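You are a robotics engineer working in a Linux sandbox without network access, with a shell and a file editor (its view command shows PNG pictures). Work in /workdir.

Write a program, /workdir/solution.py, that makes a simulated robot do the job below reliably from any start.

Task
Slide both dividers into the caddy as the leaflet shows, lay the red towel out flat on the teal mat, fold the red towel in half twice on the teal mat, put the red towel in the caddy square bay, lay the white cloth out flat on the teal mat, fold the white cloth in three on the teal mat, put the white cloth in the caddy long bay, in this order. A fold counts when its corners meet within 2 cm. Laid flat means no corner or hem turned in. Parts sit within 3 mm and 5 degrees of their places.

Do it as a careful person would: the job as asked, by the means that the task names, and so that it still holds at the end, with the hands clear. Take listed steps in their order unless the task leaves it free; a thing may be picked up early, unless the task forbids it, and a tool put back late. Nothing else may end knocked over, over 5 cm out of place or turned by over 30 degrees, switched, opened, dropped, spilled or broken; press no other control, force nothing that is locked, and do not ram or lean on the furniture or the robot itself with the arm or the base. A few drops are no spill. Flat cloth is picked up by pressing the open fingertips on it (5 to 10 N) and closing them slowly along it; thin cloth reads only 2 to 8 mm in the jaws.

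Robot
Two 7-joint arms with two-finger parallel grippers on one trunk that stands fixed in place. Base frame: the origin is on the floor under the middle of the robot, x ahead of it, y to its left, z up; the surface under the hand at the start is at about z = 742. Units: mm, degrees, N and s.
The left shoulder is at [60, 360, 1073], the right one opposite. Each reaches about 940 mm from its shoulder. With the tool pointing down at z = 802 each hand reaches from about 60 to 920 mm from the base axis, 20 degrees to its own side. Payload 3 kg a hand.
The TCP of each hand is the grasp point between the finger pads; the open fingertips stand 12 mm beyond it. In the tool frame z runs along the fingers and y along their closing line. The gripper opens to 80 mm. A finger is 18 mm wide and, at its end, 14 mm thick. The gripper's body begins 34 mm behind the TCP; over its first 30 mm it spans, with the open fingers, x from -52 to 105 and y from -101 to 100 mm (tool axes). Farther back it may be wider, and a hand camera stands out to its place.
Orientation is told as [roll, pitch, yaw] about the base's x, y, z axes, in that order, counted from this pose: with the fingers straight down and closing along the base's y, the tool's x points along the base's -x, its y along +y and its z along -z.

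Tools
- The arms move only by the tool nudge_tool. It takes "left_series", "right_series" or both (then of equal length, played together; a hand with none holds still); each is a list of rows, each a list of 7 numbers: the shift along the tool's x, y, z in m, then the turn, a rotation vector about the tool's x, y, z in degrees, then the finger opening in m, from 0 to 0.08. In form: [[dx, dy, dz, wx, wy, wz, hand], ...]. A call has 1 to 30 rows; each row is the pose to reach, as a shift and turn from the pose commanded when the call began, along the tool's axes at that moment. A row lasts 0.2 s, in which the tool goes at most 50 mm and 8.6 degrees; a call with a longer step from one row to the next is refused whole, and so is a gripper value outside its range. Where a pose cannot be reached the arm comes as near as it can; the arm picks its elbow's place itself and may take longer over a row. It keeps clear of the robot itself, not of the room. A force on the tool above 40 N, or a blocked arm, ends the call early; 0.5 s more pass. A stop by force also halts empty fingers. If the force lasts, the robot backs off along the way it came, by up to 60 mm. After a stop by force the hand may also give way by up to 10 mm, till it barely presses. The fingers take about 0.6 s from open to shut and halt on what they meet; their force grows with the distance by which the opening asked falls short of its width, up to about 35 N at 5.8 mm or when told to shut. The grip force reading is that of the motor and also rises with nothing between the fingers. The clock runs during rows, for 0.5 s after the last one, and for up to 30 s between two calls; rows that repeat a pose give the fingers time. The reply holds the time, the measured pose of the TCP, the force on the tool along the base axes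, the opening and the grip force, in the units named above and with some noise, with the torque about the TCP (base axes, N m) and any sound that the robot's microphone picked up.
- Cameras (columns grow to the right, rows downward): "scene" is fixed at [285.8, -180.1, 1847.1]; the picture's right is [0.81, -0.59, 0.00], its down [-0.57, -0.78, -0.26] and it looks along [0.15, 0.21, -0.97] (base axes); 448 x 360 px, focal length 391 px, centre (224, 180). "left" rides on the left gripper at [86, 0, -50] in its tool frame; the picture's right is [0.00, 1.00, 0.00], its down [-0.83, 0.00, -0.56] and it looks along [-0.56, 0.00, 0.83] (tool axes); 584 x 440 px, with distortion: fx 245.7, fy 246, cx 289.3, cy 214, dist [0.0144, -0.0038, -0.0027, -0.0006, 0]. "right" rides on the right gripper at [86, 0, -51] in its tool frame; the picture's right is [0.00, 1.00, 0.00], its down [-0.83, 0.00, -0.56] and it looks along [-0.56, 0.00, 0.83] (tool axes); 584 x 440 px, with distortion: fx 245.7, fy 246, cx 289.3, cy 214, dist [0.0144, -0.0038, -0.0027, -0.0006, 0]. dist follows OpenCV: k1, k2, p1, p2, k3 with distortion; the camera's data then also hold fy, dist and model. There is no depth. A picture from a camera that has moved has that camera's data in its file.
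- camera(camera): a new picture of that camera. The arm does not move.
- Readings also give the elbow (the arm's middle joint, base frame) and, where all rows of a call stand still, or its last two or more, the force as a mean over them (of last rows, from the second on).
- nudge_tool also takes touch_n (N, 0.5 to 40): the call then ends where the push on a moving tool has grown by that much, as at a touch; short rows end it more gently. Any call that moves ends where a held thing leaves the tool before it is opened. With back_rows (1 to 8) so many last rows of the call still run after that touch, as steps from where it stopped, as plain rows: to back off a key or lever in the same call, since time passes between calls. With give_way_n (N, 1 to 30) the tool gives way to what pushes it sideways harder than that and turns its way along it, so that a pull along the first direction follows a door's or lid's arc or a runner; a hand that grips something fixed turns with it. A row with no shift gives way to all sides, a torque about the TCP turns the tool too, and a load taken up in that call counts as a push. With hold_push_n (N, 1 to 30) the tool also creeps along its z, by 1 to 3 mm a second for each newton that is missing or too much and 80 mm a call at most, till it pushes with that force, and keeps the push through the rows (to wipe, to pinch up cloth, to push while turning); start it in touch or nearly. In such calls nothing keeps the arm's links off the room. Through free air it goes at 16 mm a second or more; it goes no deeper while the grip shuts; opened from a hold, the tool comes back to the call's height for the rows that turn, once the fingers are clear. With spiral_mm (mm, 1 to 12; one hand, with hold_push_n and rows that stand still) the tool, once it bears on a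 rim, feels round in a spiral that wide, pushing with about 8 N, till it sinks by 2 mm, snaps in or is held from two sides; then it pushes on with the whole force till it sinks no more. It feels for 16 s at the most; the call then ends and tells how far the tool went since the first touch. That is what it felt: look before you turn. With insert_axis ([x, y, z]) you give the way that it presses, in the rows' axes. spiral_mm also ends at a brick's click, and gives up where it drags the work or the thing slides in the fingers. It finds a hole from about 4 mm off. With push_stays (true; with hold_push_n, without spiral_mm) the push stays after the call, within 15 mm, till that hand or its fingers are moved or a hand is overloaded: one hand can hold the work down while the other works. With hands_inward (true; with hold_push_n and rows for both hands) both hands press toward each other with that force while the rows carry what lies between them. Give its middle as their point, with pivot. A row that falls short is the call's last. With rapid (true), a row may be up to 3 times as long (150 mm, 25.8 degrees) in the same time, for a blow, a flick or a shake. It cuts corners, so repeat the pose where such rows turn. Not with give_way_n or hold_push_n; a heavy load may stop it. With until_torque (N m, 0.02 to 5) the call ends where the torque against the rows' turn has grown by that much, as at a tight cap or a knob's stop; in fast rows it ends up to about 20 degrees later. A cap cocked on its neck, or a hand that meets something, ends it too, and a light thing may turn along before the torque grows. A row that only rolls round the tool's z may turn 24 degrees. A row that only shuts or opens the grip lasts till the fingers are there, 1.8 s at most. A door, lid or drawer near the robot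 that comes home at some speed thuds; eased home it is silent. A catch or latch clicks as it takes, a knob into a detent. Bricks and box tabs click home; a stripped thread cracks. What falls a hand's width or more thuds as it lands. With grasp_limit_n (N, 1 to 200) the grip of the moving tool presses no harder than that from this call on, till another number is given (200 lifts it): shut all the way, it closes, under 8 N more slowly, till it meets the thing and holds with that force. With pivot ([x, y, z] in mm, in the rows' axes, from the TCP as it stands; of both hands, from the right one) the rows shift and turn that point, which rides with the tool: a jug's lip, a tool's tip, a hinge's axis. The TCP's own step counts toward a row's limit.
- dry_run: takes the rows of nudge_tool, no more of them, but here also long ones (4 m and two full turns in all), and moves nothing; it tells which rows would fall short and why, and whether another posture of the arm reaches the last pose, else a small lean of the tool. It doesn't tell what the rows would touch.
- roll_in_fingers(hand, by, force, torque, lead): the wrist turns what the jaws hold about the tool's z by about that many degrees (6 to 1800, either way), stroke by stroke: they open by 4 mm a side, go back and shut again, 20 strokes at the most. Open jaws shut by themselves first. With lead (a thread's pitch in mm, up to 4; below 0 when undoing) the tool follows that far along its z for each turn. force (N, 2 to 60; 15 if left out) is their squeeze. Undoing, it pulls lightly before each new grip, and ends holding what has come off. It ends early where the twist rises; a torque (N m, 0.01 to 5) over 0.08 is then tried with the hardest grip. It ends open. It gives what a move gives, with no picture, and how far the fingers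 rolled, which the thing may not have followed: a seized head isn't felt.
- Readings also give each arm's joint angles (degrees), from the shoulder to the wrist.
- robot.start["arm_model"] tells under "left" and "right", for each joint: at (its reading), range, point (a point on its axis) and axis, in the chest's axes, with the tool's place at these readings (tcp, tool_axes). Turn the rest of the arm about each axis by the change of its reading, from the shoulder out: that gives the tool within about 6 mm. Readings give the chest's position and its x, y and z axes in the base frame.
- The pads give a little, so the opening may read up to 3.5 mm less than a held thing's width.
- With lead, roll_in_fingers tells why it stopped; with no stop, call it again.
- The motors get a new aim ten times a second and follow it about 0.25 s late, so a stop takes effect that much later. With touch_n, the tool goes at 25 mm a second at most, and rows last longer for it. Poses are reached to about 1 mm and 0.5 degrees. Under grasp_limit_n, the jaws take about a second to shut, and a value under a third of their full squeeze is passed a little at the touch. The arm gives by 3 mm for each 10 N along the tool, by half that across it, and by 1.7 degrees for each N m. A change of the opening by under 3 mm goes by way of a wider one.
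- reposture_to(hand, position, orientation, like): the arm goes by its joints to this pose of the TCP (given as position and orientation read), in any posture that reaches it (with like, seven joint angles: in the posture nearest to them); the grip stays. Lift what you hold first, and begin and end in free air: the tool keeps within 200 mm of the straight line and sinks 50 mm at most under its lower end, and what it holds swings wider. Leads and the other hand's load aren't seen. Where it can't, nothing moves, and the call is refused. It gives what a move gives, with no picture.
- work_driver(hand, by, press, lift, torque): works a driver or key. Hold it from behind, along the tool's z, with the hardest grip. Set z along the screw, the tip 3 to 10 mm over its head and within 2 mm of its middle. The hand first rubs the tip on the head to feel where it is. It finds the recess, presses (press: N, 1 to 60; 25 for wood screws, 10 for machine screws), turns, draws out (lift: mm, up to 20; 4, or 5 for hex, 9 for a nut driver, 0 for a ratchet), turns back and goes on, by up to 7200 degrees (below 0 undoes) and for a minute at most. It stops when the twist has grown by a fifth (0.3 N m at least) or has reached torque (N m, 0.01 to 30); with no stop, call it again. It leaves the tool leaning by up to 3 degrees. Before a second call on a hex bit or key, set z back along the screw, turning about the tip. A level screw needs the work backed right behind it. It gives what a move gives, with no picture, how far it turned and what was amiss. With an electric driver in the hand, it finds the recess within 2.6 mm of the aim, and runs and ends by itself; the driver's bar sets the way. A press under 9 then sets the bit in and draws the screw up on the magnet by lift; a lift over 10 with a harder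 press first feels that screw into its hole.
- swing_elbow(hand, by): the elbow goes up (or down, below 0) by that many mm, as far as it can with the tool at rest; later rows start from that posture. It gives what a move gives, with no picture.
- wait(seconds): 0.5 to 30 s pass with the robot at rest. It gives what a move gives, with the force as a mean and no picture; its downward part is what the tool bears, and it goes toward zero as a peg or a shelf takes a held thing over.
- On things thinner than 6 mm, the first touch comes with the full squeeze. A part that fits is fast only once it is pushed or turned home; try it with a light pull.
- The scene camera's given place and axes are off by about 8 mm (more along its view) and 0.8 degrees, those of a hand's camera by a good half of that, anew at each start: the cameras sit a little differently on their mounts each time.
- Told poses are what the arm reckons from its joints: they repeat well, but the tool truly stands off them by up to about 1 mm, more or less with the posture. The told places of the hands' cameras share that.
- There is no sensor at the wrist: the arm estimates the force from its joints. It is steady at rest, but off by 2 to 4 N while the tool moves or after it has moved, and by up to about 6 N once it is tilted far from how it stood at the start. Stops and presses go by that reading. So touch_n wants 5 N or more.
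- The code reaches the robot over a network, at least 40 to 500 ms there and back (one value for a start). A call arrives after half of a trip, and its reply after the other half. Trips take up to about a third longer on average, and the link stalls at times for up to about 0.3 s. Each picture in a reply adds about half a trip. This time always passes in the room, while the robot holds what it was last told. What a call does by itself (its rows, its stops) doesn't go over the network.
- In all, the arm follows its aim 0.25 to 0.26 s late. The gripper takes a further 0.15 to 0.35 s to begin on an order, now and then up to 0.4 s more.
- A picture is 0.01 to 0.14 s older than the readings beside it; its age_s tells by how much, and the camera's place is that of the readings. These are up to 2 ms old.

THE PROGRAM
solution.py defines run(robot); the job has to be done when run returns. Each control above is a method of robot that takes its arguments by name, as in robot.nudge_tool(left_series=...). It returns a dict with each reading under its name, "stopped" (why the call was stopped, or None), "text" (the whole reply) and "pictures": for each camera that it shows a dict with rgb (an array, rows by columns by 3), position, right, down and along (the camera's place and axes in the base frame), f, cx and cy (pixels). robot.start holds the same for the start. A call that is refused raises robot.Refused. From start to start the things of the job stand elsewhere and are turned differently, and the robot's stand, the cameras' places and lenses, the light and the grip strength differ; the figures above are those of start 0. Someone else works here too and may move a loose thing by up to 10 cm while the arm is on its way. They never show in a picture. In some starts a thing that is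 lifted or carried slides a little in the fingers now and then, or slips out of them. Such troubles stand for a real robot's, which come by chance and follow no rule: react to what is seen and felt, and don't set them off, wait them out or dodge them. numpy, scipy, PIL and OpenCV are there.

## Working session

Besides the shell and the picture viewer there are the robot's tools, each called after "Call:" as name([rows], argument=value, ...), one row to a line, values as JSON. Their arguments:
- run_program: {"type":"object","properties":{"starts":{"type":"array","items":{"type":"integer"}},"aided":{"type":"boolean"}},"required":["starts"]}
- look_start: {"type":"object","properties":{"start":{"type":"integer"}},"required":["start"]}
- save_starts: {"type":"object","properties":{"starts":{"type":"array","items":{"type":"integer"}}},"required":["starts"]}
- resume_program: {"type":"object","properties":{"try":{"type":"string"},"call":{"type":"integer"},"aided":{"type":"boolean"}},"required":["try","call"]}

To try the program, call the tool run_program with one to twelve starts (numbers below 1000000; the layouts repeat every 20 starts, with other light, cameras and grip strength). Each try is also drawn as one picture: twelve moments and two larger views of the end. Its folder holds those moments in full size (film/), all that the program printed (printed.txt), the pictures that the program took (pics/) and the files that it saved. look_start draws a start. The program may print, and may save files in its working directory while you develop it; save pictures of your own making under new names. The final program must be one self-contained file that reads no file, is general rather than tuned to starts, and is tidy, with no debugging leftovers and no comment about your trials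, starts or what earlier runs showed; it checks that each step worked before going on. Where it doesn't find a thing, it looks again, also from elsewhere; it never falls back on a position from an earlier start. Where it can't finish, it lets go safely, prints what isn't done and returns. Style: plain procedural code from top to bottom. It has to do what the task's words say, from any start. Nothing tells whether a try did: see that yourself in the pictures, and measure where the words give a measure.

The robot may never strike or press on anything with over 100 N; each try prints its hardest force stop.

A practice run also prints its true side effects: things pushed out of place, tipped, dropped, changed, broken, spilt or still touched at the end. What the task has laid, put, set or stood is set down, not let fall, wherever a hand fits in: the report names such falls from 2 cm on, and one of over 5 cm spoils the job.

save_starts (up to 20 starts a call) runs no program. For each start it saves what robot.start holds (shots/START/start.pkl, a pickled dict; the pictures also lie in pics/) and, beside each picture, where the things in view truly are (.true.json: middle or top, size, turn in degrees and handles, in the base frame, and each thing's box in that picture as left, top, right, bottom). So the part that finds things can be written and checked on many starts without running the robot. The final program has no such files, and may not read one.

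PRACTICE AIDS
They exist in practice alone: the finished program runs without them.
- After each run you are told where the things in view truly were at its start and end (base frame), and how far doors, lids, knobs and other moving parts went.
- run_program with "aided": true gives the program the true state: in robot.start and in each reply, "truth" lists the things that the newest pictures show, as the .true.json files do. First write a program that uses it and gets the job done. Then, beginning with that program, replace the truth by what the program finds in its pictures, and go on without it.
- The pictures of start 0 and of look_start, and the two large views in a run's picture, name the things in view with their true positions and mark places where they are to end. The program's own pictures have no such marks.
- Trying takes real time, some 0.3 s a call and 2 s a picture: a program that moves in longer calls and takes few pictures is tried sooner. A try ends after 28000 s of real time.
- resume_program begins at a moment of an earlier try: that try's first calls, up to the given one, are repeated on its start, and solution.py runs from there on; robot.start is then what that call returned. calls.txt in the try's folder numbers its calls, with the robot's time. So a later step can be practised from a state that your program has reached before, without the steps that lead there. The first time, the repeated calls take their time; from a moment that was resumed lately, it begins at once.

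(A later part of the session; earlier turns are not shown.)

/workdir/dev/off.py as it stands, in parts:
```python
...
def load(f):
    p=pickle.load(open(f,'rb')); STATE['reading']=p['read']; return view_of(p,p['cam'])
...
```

```bash
cd /workdir; cat dev/p30_survey.py; cat dev/p50_cloth_seeing.py
```

```text
# ---------------------------------------------------------------- the bench, the mat and the caddy

def lift_clear(hands):
    """Raise low hands straight up, clear of everything on the bench."""
    clear = STATE["mat"]["z"] + 150
    low = {hand: (at(position(hand), clear),) for hand in hands if position(hand)[2] < clear - 10}
    if low:
        move(low)


def park(*hands):
    """Raise the hands and draw them back to their own sides."""
    lift_clear(hands)
    for hand in hands:
        place = np.array([410.0, 470.0 * SIDE[hand], STATE["mat"]["z"] + 270])
        if np.linalg.norm(position(hand) - place) < 10:
            continue
        if not holding(hand):
            swing(hand, place, turned(-30 * SIDE[hand]))
        if np.linalg.norm(position(hand) - place) > 10:
            move({hand: (place, turned(-30 * SIDE[hand]))})


def let_go():
    """Set down on the mat whatever the hands hold, and draw them back."""
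    for hand in HANDS:
        if holding(hand):
            if not holding(other(hand)):
                park(other(hand))
                over = at(STATE["mat"]["middle"], max(position(hand)[2], STATE["mat"]["z"] + 150))
                move({hand: [(at(position(hand), over[2]),), (over, turned())]})
            lowering = {each: (at(position(each), STATE["mat"]["z"] + TIP + 6),) for each in HANDS if holding(each)}
            move(lowering, step=5.0, touch_n=8)
            set_grip({each: 40.0 for each in lowering}, 2)
    park(*HANDS)


def look_down(hand, xy, height, yaw=0.0):
    """A picture from that high over a point of the bench."""
    place, pose = camera_pose(at(xy, STATE["mat"]["z"] + height), yaw)
    place[:2] = SHOULDER[hand] + unit(place[:2] - SHOULDER[hand]) * np.clip(stretch_to(hand, place), 330, 700)
    lift_clear([hand])
    if abs(elbow_offset(hand)) > 25:
        swing(hand, place, pose)
    go({hand: (place, pose, 80.0)}, rest=1)
    return look(hand)


def search(finder, what, hands=HANDS):
    """Look over the bench, from one place after another, until the finder gives something."""
    for x, y, height in ((520, 290, 450), (500, 130, 480), (650, 400, 480), (400, 480, 420)):
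        for hand in (hand for hand in hands if not holding(hand)):
            if abs(position(other(hand))[1]) < 380 and y < 250:
                park(other(hand))
            found = finder(look_down(hand, (x, y * SIDE[hand]), height))
            if found is not None:
                return found
    raise Trouble(f"the {what} was not found")


def spot_mat(view):
    chart = plan(view, STATE["mat"]["z"], view["place"], 600, 2.0)
    for part in blobs(colour_mask(chart["rgb"], "teal"), 10000)[:1]:
        middle, angle, length, width = box_round(outline(chart, part))
        if width > 0.75 * MAT_SIZE[1]:
            return {"middle": middle, "angle": angle, "length": length, "width": width, "z": STATE["mat"]["z"]}
    return None


def feel_mat(hand):
    """Find the mat's height by resting the shut fingertips on it."""
    mat = STATE["mat"]
    go({hand: [(at(mat["middle"], mat["z"] + 160), turned(), 0.0), (at(mat["middle"], mat["z"] + TIP + 18),)]}, rest=1)
    if not move({hand: (at(mat["middle"], mat["z"] - 10),)}, step=3.0, touch_n=6):
        raise Trouble("the mat was not felt")
    play({hand: [(position(hand), axes(hand), 0.0)] * 6}, hold_push_n=6)
    show("felt", [hand])  #D
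    mat["z"] = position(hand)[2] - TIP - 0.5
    go({hand: (position(hand) + 100 * UP, None, 80.0)})


def calibrate(hand):
    """Find how the hand's camera truly sits, and the mat's place, from views of the mat's edges."""
    mat = STATE["mat"]
    views = []
    for ahead, height, yaw, pitch in ((0, 350, -75 * SIDE[hand], 24), (0, 350, 75 * SIDE[hand], 24),
                                      (-140, 220, 0, -3), (35, 260, 0, 36)):
        go({hand: camera_pose(at(mat["middle"] + [ahead, 0], mat["z"] + height), yaw, pitch)}, rest=1)
        views.append(look(hand))
    guess = np.array([0, 0, 0, 0, 0, 0, *mat["middle"], mat["angle"], mat["length"], mat["width"], mat["z"]], float)
    for reach in (22, 6, 2.5):
        corners = box_corners(guess[6:8], *guess[8:])
        edges = [(view, k, edge_pixels(mounted(view, guess), light(view, (-1, 1, 0)), corners[k - 1], corners[k],
                                       unit(2 * corners.mean(axis=0) - corners[k - 1] - corners[k]), reach, 3))
                 for view in views for k in range(4)]

        def errors(values):
            box = box_corners(values[6:8], *values[8:])
            return np.concatenate([misses(mounted(view, values), pixels, box[k - 1], box[k]) for view, k, pixels in edges]
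                                  + [values[:3] / 20, values[3:6] / 2, [2 * (values[11] - mat["z"])]])

        guess = least_squares(errors, guess, loss="soft_l1", f_scale=0.3).x
    if np.sum(np.abs(errors(guess)) < 0.5) < 250:
        raise Trouble(f"the {hand} camera could not be set by the mat's edges")
    STATE["mount"][hand] = guess[:6]
    STATE["mat"] = {"middle": guess[6:8], "angle": guess[8], "length": guess[9], "width": guess[10], "z": mat["z"]}
    log("calibrated", hand, guess)  #D
    tint = np.median(views[0]["rgb"][colour_mask(views[0]["rgb"], "teal")], axis=0)
    STATE["balance"][hand] = np.float32(MAT_TINT * tint[1] / tint)


def mat_heading():
    return wrapped(STATE["mat"]["angle"], 0, 90)


def on_mat(ahead, left):
    """A point given from the mat's middle, along its sides."""
    return STATE["mat"]["middle"] + ahead * towards(mat_heading()) + left * across(towards(mat_heading()))


def rim_level():
    return STATE["mat"]["z"] - MAT_THICKNESS + CADDY_HEIGHT


def spot_caddy(view):
    """The caddy's rough place: a grey square with coloured bench all round it."""
    grain = 4.0
    chart = plan(view, rim_level(), view["place"], 560, grain)
    grey = np.where(chart["seen"], 2.0 * colour_mask(chart["rgb"], "grey") - 1, 0).astype(np.float32)
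    ticks = np.arange(-60, 61) * grain
    xs, ys = np.meshgrid(ticks, ticks, indexing="ij")
    best = (0.0, None)
    for angle in range(-45, 45, 3):
        c, s = towards(angle)
        inside = CADDY_SIZE / 2 - np.maximum(np.abs(c * xs + s * ys), np.abs(c * ys - s * xs))
        band, ring = (inside > 0) & (inside < 40), (inside < 0) & (inside > -14)
        score = cv2.filter2D(grey, -1, np.float32(band / band.sum() - ring / ring.sum()), borderType=cv2.BORDER_CONSTANT)
        if score.max() > best[0]:
            cell = np.array(np.unravel_index(np.argmax(score), score.shape))
            best = (score.max(), {"middle": chart["origin"] + cell * grain, "angle": float(angle)})
    return best[1] if best[0] > 1.1 else None


def fit_caddy(view, caddy, way=None):
    """The caddy's exact place, or only its place along one way, from the outline of its rim; None if the picture does not bear it out."""
    signal = -np.abs(light(view, (1, -1, 0))) - np.abs(light(view, (0, 1, -1)))
    yellow = ndimage.binary_dilation(colour_mask(view["rgb"], "yellow"), iterations=2)
    view = dict(view, free=view["free"] & ~yellow)
    guess = np.array([*caddy["middle"], caddy["angle"], 0.0])

    def sides(values):
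        for k in range(4):
            outward = towards(values[2] + 90 * k)
            from_outside = (view["place"][:2] - values[:2]) @ outward > CADDY_SIZE / 2
            z = rim_level() + values[3] - (CADDY_HEIGHT - 2 if from_outside else 2)
            middle = values[:2] + outward * (CADDY_SIZE / 2 - 2)
            yield at(middle - 150 * across(outward), z), at(middle + 150 * across(outward), z), at(outward, 0)

    for reach in (12, 4, 2):
        edges = [edge_pixels(view, signal, start + 2 * outward, end + 2 * outward, -outward, reach, 2.5)
                 for start, end, outward in sides(guess)]

        def errors(values):
            parts = [[values[3] / 2], (values[:3] - guess[:3]) / 100]
            for pixels, (start, end, outward) in zip(edges, sides(values)):
                clear = unit(np.cross(end - start, start - view["place"]))
                clear *= 2 * np.sign(clear @ outward)
                parts.append(misses(view, pixels, start + clear, end + clear))
            return parts

        guess = least_squares(lambda values: np.concatenate(errors(values)), guess, loss="cauchy", f_scale=0.5).x
    agreeing = [np.sum(np.abs(part) < 0.8) for part in errors(guess)[2:]]
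    if way is None:
        return {"middle": guess[:2], "angle": guess[2]} if sorted(agreeing)[1] >= 6 and sum(agreeing) >= 40 else None
    facing = [count for k, count in enumerate(agreeing) if abs(towards(guess[2] + 90 * k) @ way) > 0.7]
    if min(facing) < 5 or sum(facing) < 18:
        return None
    return {"middle": caddy["middle"] + way * ((guess[:2] - caddy["middle"]) @ way), "angle": guess[2]}


def in_caddy(caddy, along, left):
    """A point given in the caddy's own axes: along the long divider, and towards the short one's side."""
    return caddy["middle"] + along * towards(caddy["angle"]) + left * across(towards(caddy["angle"]))


def ribs_show(view, caddy):
    """How plainly ribs show where the leaflet has the three slots, on walls that are otherwise smooth."""
    wall = CADDY_SIZE / 2 - 8
    shade = np.log(cv2.GaussianBlur(view["rgb"].mean(axis=2), (0, 0), 0.6) + 8)
    total = 0.0
    for slot, run in (((-wall, LONG_SLOT), (0, 1)), ((wall, LONG_SLOT), (0, 1)), ((SHORT_SLOT, wall), (1, 0))):
        grid = [[at(in_caddy(caddy, *(np.array(slot) + k * np.array(run))), rim_level() - depth) for k in range(-14, 15)]
                for depth in range(4, 28, 4)]
        total += np.abs(np.diff(sample(shade, pixels_of(view, grid)), axis=1)).mean()
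    return total


def find_caddy():
    """Find the caddy and which way round it stands."""
    park(*filter(holding, HANDS))
    caddy = STATE.get("caddy")
    for height in (390, 430, 360):
        caddy = caddy or search(spot_caddy, "caddy", ("right", "left"))
        hand = nearer_hand(caddy["middle"])
        hand = other(hand) if holding(hand) else hand
        park(other(hand))
        view = look_down(hand, caddy["middle"] - [55, 0], height)
        caddy = fit_caddy(view, spot_caddy(view) or caddy)
        if caddy is not None:
            ways = [dict(caddy, angle=wrapped(caddy["angle"] + turn)) for turn in (0, 90, 180, 270)]
            known = STATE.get("caddy")
            STATE["caddy"] = max(ways, key=lambda way: -abs(wrapped(way["angle"] - known["angle"])) if known else ribs_show(view, way))
            return
    raise Trouble("the caddy's rim was not made out")


def survey():
    """Find the mat, set both cameras by it, and find the caddy."""
    STATE["mat"] = search(spot_mat, "teal mat")
    headings = {}
    for hand in HANDS:
        park(other(hand))
        if hand == "left":
            feel_mat(hand)
        calibrate(hand)
        headings[hand] = mat_heading()
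    for hand in HANDS:
        STATE["mount"][hand][3:] += (headings[other(hand)] - headings[hand]) / 2 * UP_IN_PICTURE
    STATE["mat"]["angle"] += (headings["left"] - headings["right"]) / 2
    find_caddy()


# ---------------------------------------------------------------- seeing cloth

def white_mask(chart):
    """What is pale and colourless on the bench, leaving out the caddy and whatever stands behind the mat."""
    grey = colour_mask(chart["rgb"], "grey")
    parts = blobs(ndimage.binary_opening(~grey & chart["seen"] & (chart["rgb"].sum(axis=-1) > 90), iterations=3), 3000)
    if not parts:
        return np.zeros_like(grey)
    coloured, bench = np.any(parts, axis=0), np.zeros(grey.shape, np.uint8)
    cv2.fillConvexPoly(bench, cv2.convexHull(np.argwhere(coloured)[:, ::-1].astype(np.int32)), 1)
    size = CADDY_SIZE + 6
    for box in (box_corners(STATE["caddy"]["middle"], STATE["caddy"]["angle"], size, size, 0),
                box_corners(on_mat(MAT_SIZE[0] / 2 + 208, 0), mat_heading(), 400, MAT_SIZE[1], 0)):
        cv2.fillConvexPoly(bench, np.int32((box[:, :2] - chart["origin"]) / chart["grain"])[:, ::-1], 0)
    return grey & (bench > 0) & (chart["rgb"][..., 1] > 0.7 * np.median(chart["rgb"][coloured, 1]))


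def spot_cloth(views, colour):
    """The cloth's outline and shading, and whether all of it shows; glare, which moves from view to view, drops out."""
    middle = np.mean([view["place"] for view in views], axis=0)
    charts = [plan(view, STATE["mat"]["z"] + 2, middle, 380) for view in views]
    chart, seen = charts[0], np.all([chart["seen"] for chart in charts], axis=0)
    masks = [colour_mask(chart["rgb"], "red") if colour == "red" else white_mask(chart) for chart in charts]
    mask = ndimage.binary_opening(np.all(masks, axis=0) & seen, iterations=2)
    hidden = ~ndimage.binary_erosion(seen, iterations=3)
    shade = np.log(cv2.GaussianBlur(chart["rgb"].sum(axis=2), (0, 0), 1.0) + 20)
    found = []
    for part in blobs(mask, 6000)[:4]:
        part = cv2.morphologyEx(part.astype(np.uint8), cv2.MORPH_CLOSE, cv2.getStructuringElement(cv2.MORPH_ELLIPSE, (17, 17))) > 0
        border = resampled(outline(chart, part))
        inner = ndimage.binary_erosion(ndimage.binary_fill_holes(part), iterations=5)
        if box_round(border)[2] < 1.55 * CLOTH_SIDE and box_round(border)[3] > 45:
            found.append(dict(box_of(border), border=border, whole=not (part & hidden).any(),
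                              points=chart["origin"] + np.argwhere(inner), shades=shade[inner]))
    return max(found, key=lambda cloth: cloth["whole"], default=None)


def see_cloth(colour, near):
    """Look down on the cloth, which is thought to lie near this point."""
    for _ in range(4):
        hand = "left" if near[1] > -170 else "right"
        park(other(hand))
        asides = (80, -80) if colour == "white" and np.abs(from_mat(near)).max() > 70 else (0,)
        found = spot_cloth([look_down(hand, np.minimum(near + [0, aside], [620, 440]), 380) for aside in asides], colour)
        cloth = found or search(lambda view: spot_cloth([view], colour), CLOTH_NAME[colour])
        if found and cloth["whole"] and np.linalg.norm(cloth["middle"] - near) < 110:
            return cloth
        near = cloth["middle"]
    raise Trouble(f"the {CLOTH_NAME[colour]} is not seen whole")


def box_of(border):
    """The least rectangle round an outline, and how far its worst corner is from the outline."""
    middle, angle, length, width = box_round(border)
    gaps = [np.linalg.norm(border - corner[:2], axis=1).min() for corner in box_corners(middle, angle, length, width, 0)]
    return {"middle": middle, "angle": angle, "length": length, "width": width, "gap": max(gaps),
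            "area": cv2.contourArea(border.astype(np.float32))}


def unevenness(cloth, point, radius):
    """How much the cloth's shading varies round a point: about 0 where it lies smooth, 1 or more at a fold."""
    shades = cloth["shades"][np.linalg.norm(cloth["points"] - point, axis=1) < radius]
    return math.log((shades.std() + 0.004) / 0.016) if len(shades) > 20 else 2.0


def resampled(border, spacing=1.0):
    """A closed line, smoothed and with evenly spaced points."""
    border = ndimage.gaussian_filter1d(border.astype(float), 1.2, axis=0, mode="wrap")
    loop = np.vstack([border, border[:1]])
    run = np.concatenate([[0.0], np.cumsum(np.linalg.norm(np.diff(loop, axis=0), axis=1))])
    marks = np.arange(0, run[-1], spacing)
    return np.column_stack([np.interp(marks, run, loop[:, k]) for k in (0, 1)])


def corners_of(cloth):
    """The tips of an outline, in order round it, each with the two edges that leave it and a mark for how like a true corner it is."""
    border, count = cloth["border"], len(cloth["border"])
    ahead, behind = np.roll(border, -14, axis=0) - border, border - np.roll(border, 14, axis=0)
    bend = np.degrees(np.arctan2(behind[:, 0] * ahead[:, 1] - behind[:, 1] * ahead[:, 0], np.sum(ahead * behind, axis=1)))
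    corners = []
    for k in np.flatnonzero((bend > 42) & (bend == ndimage.maximum_filter1d(bend, 25, mode="wrap"))):
        edges, waviness = [], 0.0
        for way in (1, -1):
            points = border[(k + way * np.arange(4, 30)) % count]
            direction = np.linalg.svd(points - points.mean(axis=0), full_matrices=False)[2][0]
            direction *= np.sign(direction @ (points[-1] - points[0]))
            edges.append((points.mean(axis=0), direction))
            waviness += np.std((points - points.mean(axis=0)) @ across(direction))
        angle = (heading(edges[1][1]) - heading(edges[0][1])) % 360
        tip, bluntness = border[k], 10.0
        if 30 < angle < 140:
            meeting = edges[0][0] + edges[0][1] * np.linalg.solve(np.column_stack([edges[0][1], -edges[1][1]]), edges[1][0] - edges[0][0])[0]
            bluntness = np.linalg.norm(meeting - tip)
            tip = meeting if bluntness < 4 else tip
        flaw = abs(angle - 88) / 18 + waviness / 2 + max(bluntness - 2, 0) / 6 + 1.4 * unevenness(cloth, tip, 22)
        corners.append({"tip": tip, "index": k, "angle": angle, "inward": towards(heading(edges[0][1]) + angle / 2), "flaw": flaw})
    return corners
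```

```bash
mkdir -p /tmp/k; cd /workdir; sed -n 70,102p runs/044_start3/log.txt | cut -c1-220; cat > dev/kin.py <<'E'
import pickle,glob,numpy as np
from scipy.spatial.transform import Rotation as R
S=pickle.load(open('/workdir/shots/3/start.pkl' if glob.glob('/workdir/shots/3/start.pkl') else glob.glob('/workdir/shots/*/start.pkl')[0],'rb'))
CH=np.array([0,0,1073.0])
def fk(hand,q):
    m=S['arm_model'][hand]; Rm=np.eye(3); t=np.zeros(3); ax=[];pt=[]
    for a,p,q0,qi in zip(m['axis'],m['point'],m['at'],q):
        a=np.array(a);p=np.array(p); ax.append(Rm@a); pt.append(Rm@p+t)
        r=R.from_rotvec(a*np.radians(qi-q0)).as_matrix()
        t=t+Rm@(p-r@p); Rm=Rm@r
    tcp=Rm@np.array(m['tcp'])+t; T=Rm@np.array(m['tool_axes']).T
    J=np.array([np.r_[np.cross(a,tcp-p)/1000,a] for a,p in zip(ax,pt)]).T
    return tcp+CH,T,J,pt[3]+CH
def turned(yaw=0.0,pitch=0.0,roll=0.0): return R.from_euler("xyz",[roll,pitch,yaw],degrees=True).as_matrix()@np.diag([-1.0,1.0,-1.0])
def ik(hand,q,place,pose,null=None,it=12):
    q=np.array(q,float)
    for _ in range(it):
        p,T,J,e=fk(hand,q)
        err=np.r_[(place-p)/1000,R.from_matrix(pose@T.T).as_rotvec()]
        Jp=J.T@np.linalg.inv(J@J.T+1e-5*np.eye(6))
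        dq=Jp@err
        if null is not None: dq+=(np.eye(7)-Jp@J)@null(np.radians(q))
        q+=np.degrees(dq)
    return q
E
cat > /tmp/k/a.py <<'E'
import sys; sys.path.insert(0,'/workdir/dev')
from kin import *
for q in ([-2,14,24,128,-8,41,-77],[113,-44,-76,132,-29,89,-32],[-88,24,84,144,-33,48,-64],[-101,15,113,142,-17,55,-64]):
    p,T,J,e=fk('left',q); print(q,p.round(),R.from_matrix(T@turned().T).as_euler('xyz',degrees=True).round(),e.round())
from scipy.spatial.transform import Slerp
def path(q,pts,null=None):
    p,T,_,_=fk('left',q)
    for pl,po in pts:
        pl=np.array(pl,float); s=Slerp([0,1],R.from_matrix([T,po]))
        for u in np.linspace(0,1,12)[1:]: q=ik('left',q,p+u*(pl-p),s(u).as_matrix(),null,3)
        p,T=pl,po; print(pl,q.round().astype(int))
    return q
def lean(pose,a): return R.from_rotvec([0,a,0],degrees=True).as_matrix()@pose
for L in (25,0):
  print('lean',L)
  path([-2,14,24,128,-8,41,-77],[((533,165,756),turned(-105)),((533,165,884),turned(-105)),((555,160,954),turned(-100)),((555,160,994),turned(-95)),((470,160,1013),lean(turned(-90),L*0.4)),((393,164,1013),lean(turned(-90,8),L)),((393,164,1100),lean(turned(-90,8),L)),((393,164,1000),lean(turned(-90,8),L)),((393,164,1100),lean(turned(-90,8),L)),((393,164,1013),lean(turned(-90,8),L))])
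E
python3 /tmp/k/a.py
```

```text
[144|231] look 28 left slide_in fit_divider
[144|231] entered l: [555.1, -231.4, 803.5] [-0.1, -0.2, -90.3] F[-0.4, -0.2, -0.5] w3.6 g27.3 
[144|231] width 21.7 21.9
[144|231]  short divider [555.0, -232.0, 787.0] 180.0 1
[147|235] STOP stopped in row 7 (left hand): the force on the tool changed by as much as was asked; the commanded pose now lies on the 
[147|235] bottom l: [555.5, -231.2, 784.9] [0.3, 0.3, -89.8] F[-1.7, -0.7, 0.1] w3.6 g27.0 stopped in row 7 (left hand): the force on the tool changed by as much as was asked; the commanded pose now lies on the row's lin
[147|235]  short divider [556.0, -231.0, 769.0] -180.0 0
[153|244] look 29 left end_rises fit_divider
[153|244] seated? [0.5, 0.0]
[153|244]  short divider [556.0, -231.0, 769.0] -180.0 0
[153|244] DONE short
[153|244] VAR red
[157|250] look 30 left look_down search
[159|253] look 31 left look_down see_cloth
[159|253] CLOTH 31  [448.4, 310.8] -3.8 LxW 157.1 154.2 gap 22.9 area% 28.4
[159|253]  red towel [[382, 377, 753], [386, 242, 742], [508, 230, 749], [533, 359, 741]] open 31.0 top 790.0
[159|253] sides [131.8, 120.9, 148.5, 130.0] 19193.3
[159|253] LAY [416.8, 367.1] [421.9, 260.2] 2.2 7.8 False
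[162|256] swung left [3, -4, -12, 148, -1, 55, -96] 
[166|260] swung right [70, 30, -15, 105, 25, 36, -53] 
[178|303] JOLT l: [417.3, 366.7, 755.7] [0.7, 0.1, -87.7] F[-0.4, -0.4, 2.4] w3.8 g0.2 r: [423.8, 264.1, 756.2] [-0.5, -13.3, 92.1] F[1.0, 1.2, 1.7] w18.0 g1.6 stopped in row 16 (left hand): the held thing left the tool;
[186|344] pinched l: [417.7, 366.8, 755.3] [0.0, 0.2, -87.8] F[-0.3, -1.4, 8.4] w2.5 g27.2 r: [423.3, 262.0, 756.1] [-0.3, -13.2, 92.5] F[1.2, 0.1, 9.8] w4.3 g2.6 
[189|355] raised 2.5 3.4
[192|370] WALL 130 [472, 370, 884] [-88, 24, 84, 144, -33, 48, -64]
[192|373] elbow! left 134.0 133.2 [-88, 24, 84, 144, -33, 48, -64]
[194|382] WALL 132 [472, 278, 953] [-92, 24, 104, 142, -27, 58, -56]
[196|387] elbow! left 130.1 80.9 [-101, 15, 113, 142, -17, 55, -64]
[198|400] elbow! left 46.5 46.5 [-91, 9, 117, 134, -6, 60, -59]
[201|412] elbow! left 55.5 57.1 [-54, 11, 78, 124, -15, 55, -58]
[204|425] elbow! left 104.6 89.1 [-30, 24, 55, 105, -25, 62, -55]
[207|439] gap 233.4
[235|536] swung right [-7, -28, -9, 156, -5, 51, -42] 
[239|542] swung left [13, 21, 16, 92, 3, 84, 29] 
[-2, 14, 24, 128, -8, 41, -77] [560. 157. 908.] [  -2.   -0. -105.] [ 211.  332. 1361.]
[113, -44, -76, 132, -29, 89, -32] [ 395.  167. 1015.] [-25.   8. -93.] [ 214.  518. 1314.]
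[-88, 24, 84, 144, -33, 48, -64] [483. 369. 889.] [ -9.   0. -87.] [ 147.  494. 1358.]
[-101, 15, 113, 142, -17, 55, -64] [477. 273. 955.] [ -9.   3. -89.] [ 125.  424. 1387.]
lean 25
[533. 165. 756.] [  5  31  14 132 -22  19 -66]
[533. 165. 884.] [ -3  13  24 135  -9  34 -76]
[555. 160. 954.] [ -3   7  25 129  -4  45 -75]
[555. 160. 994.] [ -3   3  25 127  -2  50 -72]
[ 470.  160. 1013.] [ -2  -7  26 134   8  63 -71]
[ 393.  164. 1013.] [  0  -9  28 134   8  80 -69]
[ 393.  164. 1100.] [  0 -14  26 126   9  93 -69]
[ 393.  164. 1000.] [  0  -8  28 135   8  78 -68]
[ 393.  164. 1100.] [ -1 -14  26 126   9  93 -69]
[ 393.  164. 1013.] [  0  -9  28 134   8  80 -69]
lean 0
[533. 165. 756.] [  5  31  14 132 -22  19 -66]
[533. 165. 884.] [ -3  13  24 135  -9  34 -76]
[555. 160. 954.] [ -3   7  25 129  -4  45 -75]
[555. 160. 994.] [ -3   3  25 127  -2  50 -72]
[ 470.  160. 1013.] [ -1 -13  27 141   7  51 -70]
[ 393.  164. 1013.] [  2 -25  30 150   6  56 -64]
[ 393.  164. 1100.] [  3 -31  27 141   7  71 -66]
[ 393.  164. 1000.] [  2 -23  31 151   6  54 -63]
[ 393.  164. 1100.] [  3 -31  27 141   7  71 -66]
[ 393.  164. 1013.] [  2 -25  30 150   6  56 -64]
```

```bash
cd /workdir; for s in 0 2 5 8 9 16; do echo == $s; grep -E "TUNE" runs/044_start$s/log.txt | cut -c1-200; awk '/VAR red/,/VAR white/' runs/044_start$s/log.txt | grep -A60 -m1 " F1 " | grep -v -E "swung|look" | cut -c1-200; done
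```

```text
== 0
[0|0] TUNE {'eside': 0, 'over': 8, 'cbite': 36.0, 'sbite': 44.0, 'zover': -6, 'zstroke': 14}
[387|927] CLOTH 34 F1 [545.5, 60.5] 89.2 LxW 262.3 132.0 gap 14.7 area% 46.0
[387|927]  red towel [[491, 193, 754], [490, -61, 745], [486, -65, 743], [514, 184, 743]] open 51.0 top 761.0
[403|974] pinched l: [544.7, -17.0, 756.0] [6.5, -0.1, -1.0] F[-1.8, -8.7, 6.9] w7.0 g22.0 
[405|984] raised 6.2
[409|1007] hang red towel [[485, 196, 754], [496, 118, 762], [498, 119, 750], [512, 185, 743]] open 28.0 top 770.0
[423|1059] CLOTH 35 F2 [547.3, 130.5] -1.4 LxW 135.9 133.2 gap 11.0 area% 24.8
[423|1059]  red towel [[484, 197, 754], [491, 194, 751], [494, 187, 760], [512, 185, 743]] open 27.0 top 779.0
[423|1061] follow [511.2, -295.0] 0.3
[423|1061]  caddy [510.0, -295.0, 760.0] -90.0 0
[441|1107] pinched l: [540.8, 98.8, 756.3] [-6.6, 0.2, 178.7] F[-2.2, -6.8, 10.3] w12.8 g32.4 
[443|1117] raised 10.2
[453|1168] hang red towel [[342, -258, 782], [330, -282, 812], [326, -287, 826], [362, -264, 795]] open 11.0 top 940.0
[458|1202] hang red towel [[363, -261, 756], [393, -287, 755], [407, -292, 761], [379, -263, 745]] open 24.0 top 795.0
[472|1236] CLOTH 37 END [458.3, -232.3]
[472|1236]  red towel [[364, -261, 756], [393, -287, 755], [405, -292, 761], [379, -263, 745]] open 29.0 top 768.0
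[472|1236]  caddy [510.0, -295.0, 760.0] -90.0 0
[472|1236] DONE red
[472|1236] VAR white
== 2
[0|0] TUNE {'eside': 20, 'over': 2, 'tug': 12, 'cbite': 28.0, 'sbite': 52.0, 'zover': -6, 'zstroke': 0}
[336|803] CLOTH 34 F1 [546.7, 60.9] -89.5 LxW 270.1 133.1 gap 12.6 area% 48.5
[336|803]  red towel [[490, 193, 763], [484, -64, 745], [484, -60, 743], [485, 188, 743]] open 53.0 top 763.0
[350|840] pinched l: [526.9, -17.0, 756.2] [6.5, -0.2, 0.3] F[-1.3, -9.3, 7.8] w4.7 g7.1 
[352|848] raised 4.3
[355|868] hang red towel [[484, 188, 764], [493, 124, 762], [484, 133, 753], [486, 188, 743]] open 27.0 top 777.0
[367|910] CLOTH 35 F2 [546.0, 133.3] -1.0 LxW 134.9 130.9 gap 4.8 area% 24.4
[367|910]  red towel [[478, 192, 745], [485, 199, 755], [485, 187, 761], [486, 188, 743]] open 27.0 top 767.0
[367|911] follow [511.5, -293.6] -0.0
[367|911]  caddy [510.0, -295.0, 760.0] -90.0 0
[382|954] pinched l: [539.4, 94.3, 756.9] [-6.9, 0.0, 178.5] F[-2.7, -7.4, 7.2] w12.2 g20.5 
[384|963] raised 11.5
[395|1011] hang red towel [[437, -121, 741], [296, -209, 711], [322, -276, 820], [365, -282, 798]] open 20.0 top 929.0
[400|1031] hang red towel [[437, -123, 741], [308, -291, 741], [388, -267, 752], [379, -255, 745]] open 37.0 top 792.0
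[413|1055] CLOTH 37 END [459.1, -230.6]
[413|1055]  red towel [[437, -123, 741], [312, -294, 741], [394, -268, 751], [380, -256, 745]] open 38.0 top 793.0
[413|1055]  caddy [510.0, -295.0, 760.0] -90.0 0
[413|1055] DONE red
[413|1055] VAR white
== 5
[0|0] TUNE {'eside': 10, 'over': 2, 'tug': 8, 'ebite': 60.0, 'cbite': 44.0, 'sbite': 34.0, 'zover': -10, 'zstroke': 14}
[362|814] CLOTH 34 F1 [542.1, 59.9] 89.1 LxW 265.2 134.3 gap 14.6 area% 48.0
[362|814]  red towel [[488, 191, 755], [492, -66, 743], [482, -62, 743], [486, 190, 743]] open 51.0 top 758.0
[377|850] pinched l: [531.3, -10.5, 756.1] [6.0, -0.4, -0.9] F[-0.2, -7.4, 7.0] w5.0 g4.9 
[379|858] raised 4.2
[382|876] hang red towel [[483, 188, 755], [500, 108, 759], [495, 110, 755], [486, 190, 743]] open 27.0 top 776.0
[395|919] CLOTH 35 F2 [544.1, 127.3] -2.9 LxW 134.4 128.8 gap 6.8 area% 23.9
[395|919]  red towel [[481, 189, 750], [490, 192, 759], [490, 184, 762], [486, 190, 743]] open 26.0 top 777.0
[395|921] follow [510.3, -293.8] 0.2
[395|921]  caddy [510.0, -295.0, 760.0] -90.0 0
[413|963] pinched l: [538.1, 103.7, 757.4] [-7.1, 0.3, 176.8] F[-0.8, -5.6, 8.7] w11.0 g22.7 
[415|975] raised 4.5
[424|1021] hang red towel [[334, -299, 799], [325, -268, 800], [321, -288, 823], [353, -284, 783]] open 10.0 top 926.0
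[429|1054] hang red towel [[380, -301, 752], [377, -269, 761], [394, -285, 759], [363, -276, 748]] open 23.0 top 790.0
[441|1077] CLOTH 37 END [457.6, -231.0]
[441|1077]  red towel [[379, -301, 752], [378, -270, 761], [396, -284, 760], [363, -276, 748]] open 27.0 top 775.0
[441|1077]  caddy [510.0, -295.0, 760.0] -90.0 0
[441|1077] DONE red
[441|1077] VAR white
== 8
[0|0] TUNE {'eside': 20, 'over': 8, 'cbite': 36.0, 'sbite': 40.0, 'zover': -12, 'zstroke': 24}
[391|915] CLOTH 35 F1 [544.7, 63.6] -88.6 LxW 269.9 132.3 gap 23.9 area% 47.3
[391|915]  red towel [[489, 194, 756], [485, -62, 744], [485, -59, 743], [499, 191, 743]] open 52.0 top 766.0
[406|956] pinched l: [526.9, -15.0, 755.9] [6.4, -0.1, 1.2] F[-2.3, -5.3, 9.1] w3.4 g36.0 
[408|965] raised 3.4
[411|988] hang red towel [[484, 192, 757], [491, 133, 760], [483, 140, 755], [499, 192, 744]] open 26.0 top 776.0
[421|1022] CLOTH 36 F2 [544.5, 132.0] 88.9 LxW 135.9 134.1 gap 6.9 area% 25.1
[421|1022]  red towel [[479, 193, 750], [487, 201, 751], [483, 185, 756], [499, 192, 743]] open 27.0 top 767.0
[421|1023] follow [512.4, -292.3] 0.1
[421|1023]  caddy [510.0, -295.0, 760.0] -90.0 0
[439|1068] pinched l: [538.0, 98.3, 756.6] [-6.9, 0.1, 178.5] F[-1.0, -5.0, 8.1] w10.6 g34.1 
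[441|1079] raised 9.7
[450|1130] hang red towel [[408, -104, 744], [301, -227, 725], [346, -283, 819], [350, -241, 787]] open 18.0 top 928.0
[455|1156] hang red towel [[369, -91, 764], [309, -230, 740], [412, -302, 748], [373, -262, 750]] open 33.0 top 794.0
[467|1183] CLOTH 38 END [459.8, -229.3]
[467|1183]  red towel [[369, -91, 764], [311, -233, 741], [412, -302, 751], [373, -262, 748]] open 36.0 top 794.0
[467|1183]  caddy [510.0, -295.0, 760.0] -90.0 0
[467|1183] DONE red
[467|1183] VAR white
== 9
[0|0] TUNE {'eside': 20, 'over': 2, 'tug': 12, 'cbite': 28.0, 'sbite': 44.0, 'zover': -6, 'zstroke': 14}
[687|1812] CLOTH 64 F1 [541.2, 64.2] 88.9 LxW 258.9 135.3 gap 12.0 area% 47.1
[687|1812]  red towel [[485, 192, 743], [500, -66, 743], [480, -58, 751], [501, 194, 749]] open 50.0 top 759.0
[701|1854] pinched l: [519.2, -14.1, 756.4] [6.5, -0.2, -1.3] F[-1.2, -6.2, 6.6] w3.9 g24.2 
[703|1864] raised 3.9
[706|1886] hang red towel [[481, 190, 744], [504, 138, 749], [489, 127, 751], [502, 192, 752]] open 26.0 top 784.0
[718|1936] CLOTH 65 F2 [541.6, 134.3] -5.3 LxW 136.9 133.5 gap 13.1 area% 24.3
[718|1936]  red towel [[483, 208, 742], [509, 201, 767], [486, 191, 758], [499, 196, 743]] open 27.0 top 784.0
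[718|1938] follow [510.5, -301.8] -0.2
[718|1938]  caddy [510.0, -295.0, 760.0] -90.0 0
[734|1983] pinched l: [533.8, 98.9, 761.4] [-7.1, 0.4, 174.1] F[0.2, -0.4, 9.0] w10.3 g23.5 
[736|1992] raised 8.8
[746|2043] hang red towel [[368, -288, 792], [331, -283, 804], [331, -316, 842], [353, -263, 800]] open 12.0 top 936.0
[751|2072] hang red towel [[374, -295, 745], [381, -285, 761], [412, -317, 745], [415, -243, 748]] open 27.0 top 793.0
[764|2098] CLOTH 67 END [458.2, -238.6]
[764|2098]  red towel [[374, -295, 745], [381, -285, 760], [412, -317, 745], [415, -243, 748]] open 29.0 top 789.0
[764|2098]  caddy [510.0, -295.0, 760.0] -90.0 0
[764|2098] DONE red
[764|2098] VAR white
== 16
[0|0] TUNE {'eside': 10, 'over': 2, 'tug': 8, 'ebite': 60.0, 'cbite': 44.0, 'sbite': 40.0, 'zover': -12, 'zstroke': 24}
[516|1342] CLOTH 37 F1 [543.1, 62.6] -89.2 LxW 265.5 131.2 gap 17.6 area% 45.9
[516|1342]  red towel [[488, 195, 746], [483, -56, 746], [483, -62, 743], [511, 186, 743]] open 52.0 top 761.0
[530|1382] pinched l: [535.2, -8.1, 756.5] [6.5, -0.4, 0.7] F[-0.9, -7.6, 9.1] w8.1 g25.4 
[532|1394] raised 4.1
[536|1414] hang red towel [[483, 197, 747], [502, 111, 750], [486, 121, 754], [510, 187, 743]] open 26.0 top 775.0
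[548|1457] CLOTH 38 F2 [542.9, 126.7] 86.6 LxW 135.0 132.0 gap 7.6 area% 24.8
[548|1457]  red towel [[481, 199, 745], [488, 195, 757], [482, 178, 755], [509, 187, 743]] open 27.0 top 777.0
[548|1458] follow [508.7, -300.0] 0.2
[548|1458]  caddy [510.0, -295.0, 760.0] -90.0 0
[565|1504] pinched l: [535.7, 100.9, 757.3] [-6.3, 0.0, 176.4] F[-2.1, -7.2, 7.2] w7.4 g24.3 
[566|1514] raised 3.3
[575|1564] hang red towel [[338, -325, 806], [316, -296, 812], [314, -301, 838], [370, -292, 794]] open 11.0 top 927.0
[580|1595] hang red towel [[373, -316, 756], [380, -291, 768], [400, -298, 761], [399, -258, 745]] open 24.0 top 784.0
[592|1619] CLOTH 40 END [456.0, -237.2]
[592|1619]  red towel [[370, -316, 747], [381, -290, 770], [400, -298, 761], [399, -258, 745]] open 28.0 top 783.0
[592|1619]  caddy [510.0, -295.0, 760.0] -90.0 0
[592|1619] DONE red
[592|1619] VAR white
```

```bash
cd /workdir; cat /tmp/f1b.py /tmp/t.py /tmp/z.py; ls runs/044_start*/t_*
```

```text
exec(open('/workdir/dev/off.py').read())
ims=[]; tags=sys.argv[1].split(',')
for spec in sys.argv[2:]:
    r,s=spec.split('/'); d=f'runs/{int(r):03d}_start{s}'
    for l in [l.split() for l in open(d+'/log.txt')]:
      if l[1:2]==['CLOTH'] and l[3] in tags:
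        v=loadv(d,int(l[2])); txt=' '.join(l); mid=np.array(eval(txt[txt.index('[',2):txt.index(']',txt.index('[',2))+1]))
        H=int(os.environ.get('H',160))
        c=plan(v,746,mid,H,H/160); im=c['rgb']; im=np.clip(255*(im/np.percentile(im,99.5))**1.0,0,255).astype(np.uint8).copy()
        for t in v['truth'].values():
            for k,p in enumerate(t.get('own_corners',[])): cv2.circle(im,tuple(int(x) for x in ((np.array(p[:2])-c['origin'])*160/H)[::-1]),3,[(0,255,0),(255,255,0),(0,255,255),(255,255,255)][k])
        im=im[::-1,::-1].copy(); cv2.putText(im,spec+l[3],(2,12),0,0.45,(255,255,0),1); ims.append(im)
tile(ims,4,'v/a.png')
exec(open('/workdir/dev/off.py').read())
d=runs(int(sys.argv[1]))[0] if len(sys.argv)<3 else f'runs/{int(sys.argv[1]):03d}_start{sys.argv[2]}'
ims=[]
for f in sorted(glob.glob(d+'/t_*'))+sorted(glob.glob(d+'/v*.pkl'))[-2:]:
    im=np.array(pickle.load(open(f,'rb'))['rgb']).astype(np.float32); im=255*(im/255)**0.7
    im=cv2.resize(im[40:420,99:479],(300,300),interpolation=cv2.INTER_AREA) if '/t_' in f else cv2.resize(im[20:420,92:492],(300,300),interpolation=cv2.INTER_AREA)
    im=np.clip(im,0,255).astype(np.uint8).copy(); cv2.putText(im,os.path.basename(f)[:-4],(2,12),0,0.45,(255,255,0),1); ims.append(im)
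tile(ims,5,'v/a.png')
exec(open('/workdir/dev/off.py').read())
d=runs(int(sys.argv[1]))[0]
ims=[]
for spec in sys.argv[2:]:
    n,x,y,h=spec.split(','); f=sorted(glob.glob(d+'/*'+n+'*.pkl'))[0]; x,y,h=int(x),int(y),int(h)
    im=np.array(pickle.load(open(f,'rb'))['rgb']).astype(np.float32); im=255*(im/255)**0.7
    ims.append(cv2.resize(im[max(y-h,0):y+h,max(x-h,0):x+h],(500,500),interpolation=cv2.INTER_CUBIC))
tile(ims,3,'v/a.png')
runs/044_start0/t_0408_lc.pkl
runs/044_start0/t_0452_l1.pkl
runs/044_start0/t_0458_l2.pkl
runs/044_start0/t_0713_l1.pkl
runs/044_start0/t_0713_r1.pkl
runs/044_start0/t_0731_l2.pkl
runs/044_start0/t_0731_r2.pkl
runs/044_start1/t_0702_l1.pkl
runs/044_start1/t_0702_r1.pkl
runs/044_start1/t_0720_l2.pkl
runs/044_start1/t_0720_r2.pkl
runs/044_start10/t_0784_l1.pkl
runs/044_start10/t_0784_r1.pkl
runs/044_start10/t_0801_l2.pkl
runs/044_start10/t_0801_r2.pkl
runs/044_start16/t_0535_lc.pkl
runs/044_start16/t_0575_l1.pkl
runs/044_start16/t_0580_l2.pkl
runs/044_start16/t_0802_l1.pkl
runs/044_start16/t_0802_r1.pkl
runs/044_start16/t_0818_l2.pkl
runs/044_start16/t_0818_r2.pkl
runs/044_start2/t_0355_lc.pkl
runs/044_start2/t_0394_l1.pkl
runs/044_start2/t_0400_l2.pkl
runs/044_start2/t_0704_l1.pkl
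runs/044_start2/t_0704_r1.pkl
runs/044_start2/t_0720_l2.pkl
runs/044_start2/t_0720_r2.pkl
runs/044_start3/t_0675_l1.pkl
runs/044_start3/t_0675_r1.pkl
runs/044_start3/t_0689_l2.pkl
runs/044_start3/t_0689_r2.pkl
runs/044_start4/t_0852_l1.pkl
runs/044_start4/t_0852_r1.pkl
runs/044_start4/t_0868_l2.pkl
runs/044_start4/t_0868_r2.pkl
runs/044_start5/t_0382_lc.pkl
runs/044_start5/t_0424_l1.pkl
runs/044_start5/t_0428_l2.pkl
runs/044_start8/t_0411_lc.pkl
runs/044_start8/t_0449_l1.pkl
runs/044_start8/t_0455_l2.pkl
runs/044_start9/t_0706_lc.pkl
runs/044_start9/t_0745_l1.pkl
runs/044_start9/t_0750_l2.pkl
```

```bash
cd /workdir; H=130 python3 /tmp/f1b.py F2,END 44/0 44/2 44/5 44/8 44/9 44/16 2>&1 | tail -3; python3 -c "
from PIL import Image; print(Image.open('v/a.png').size)"
```

```text
(1292, 1292)
```

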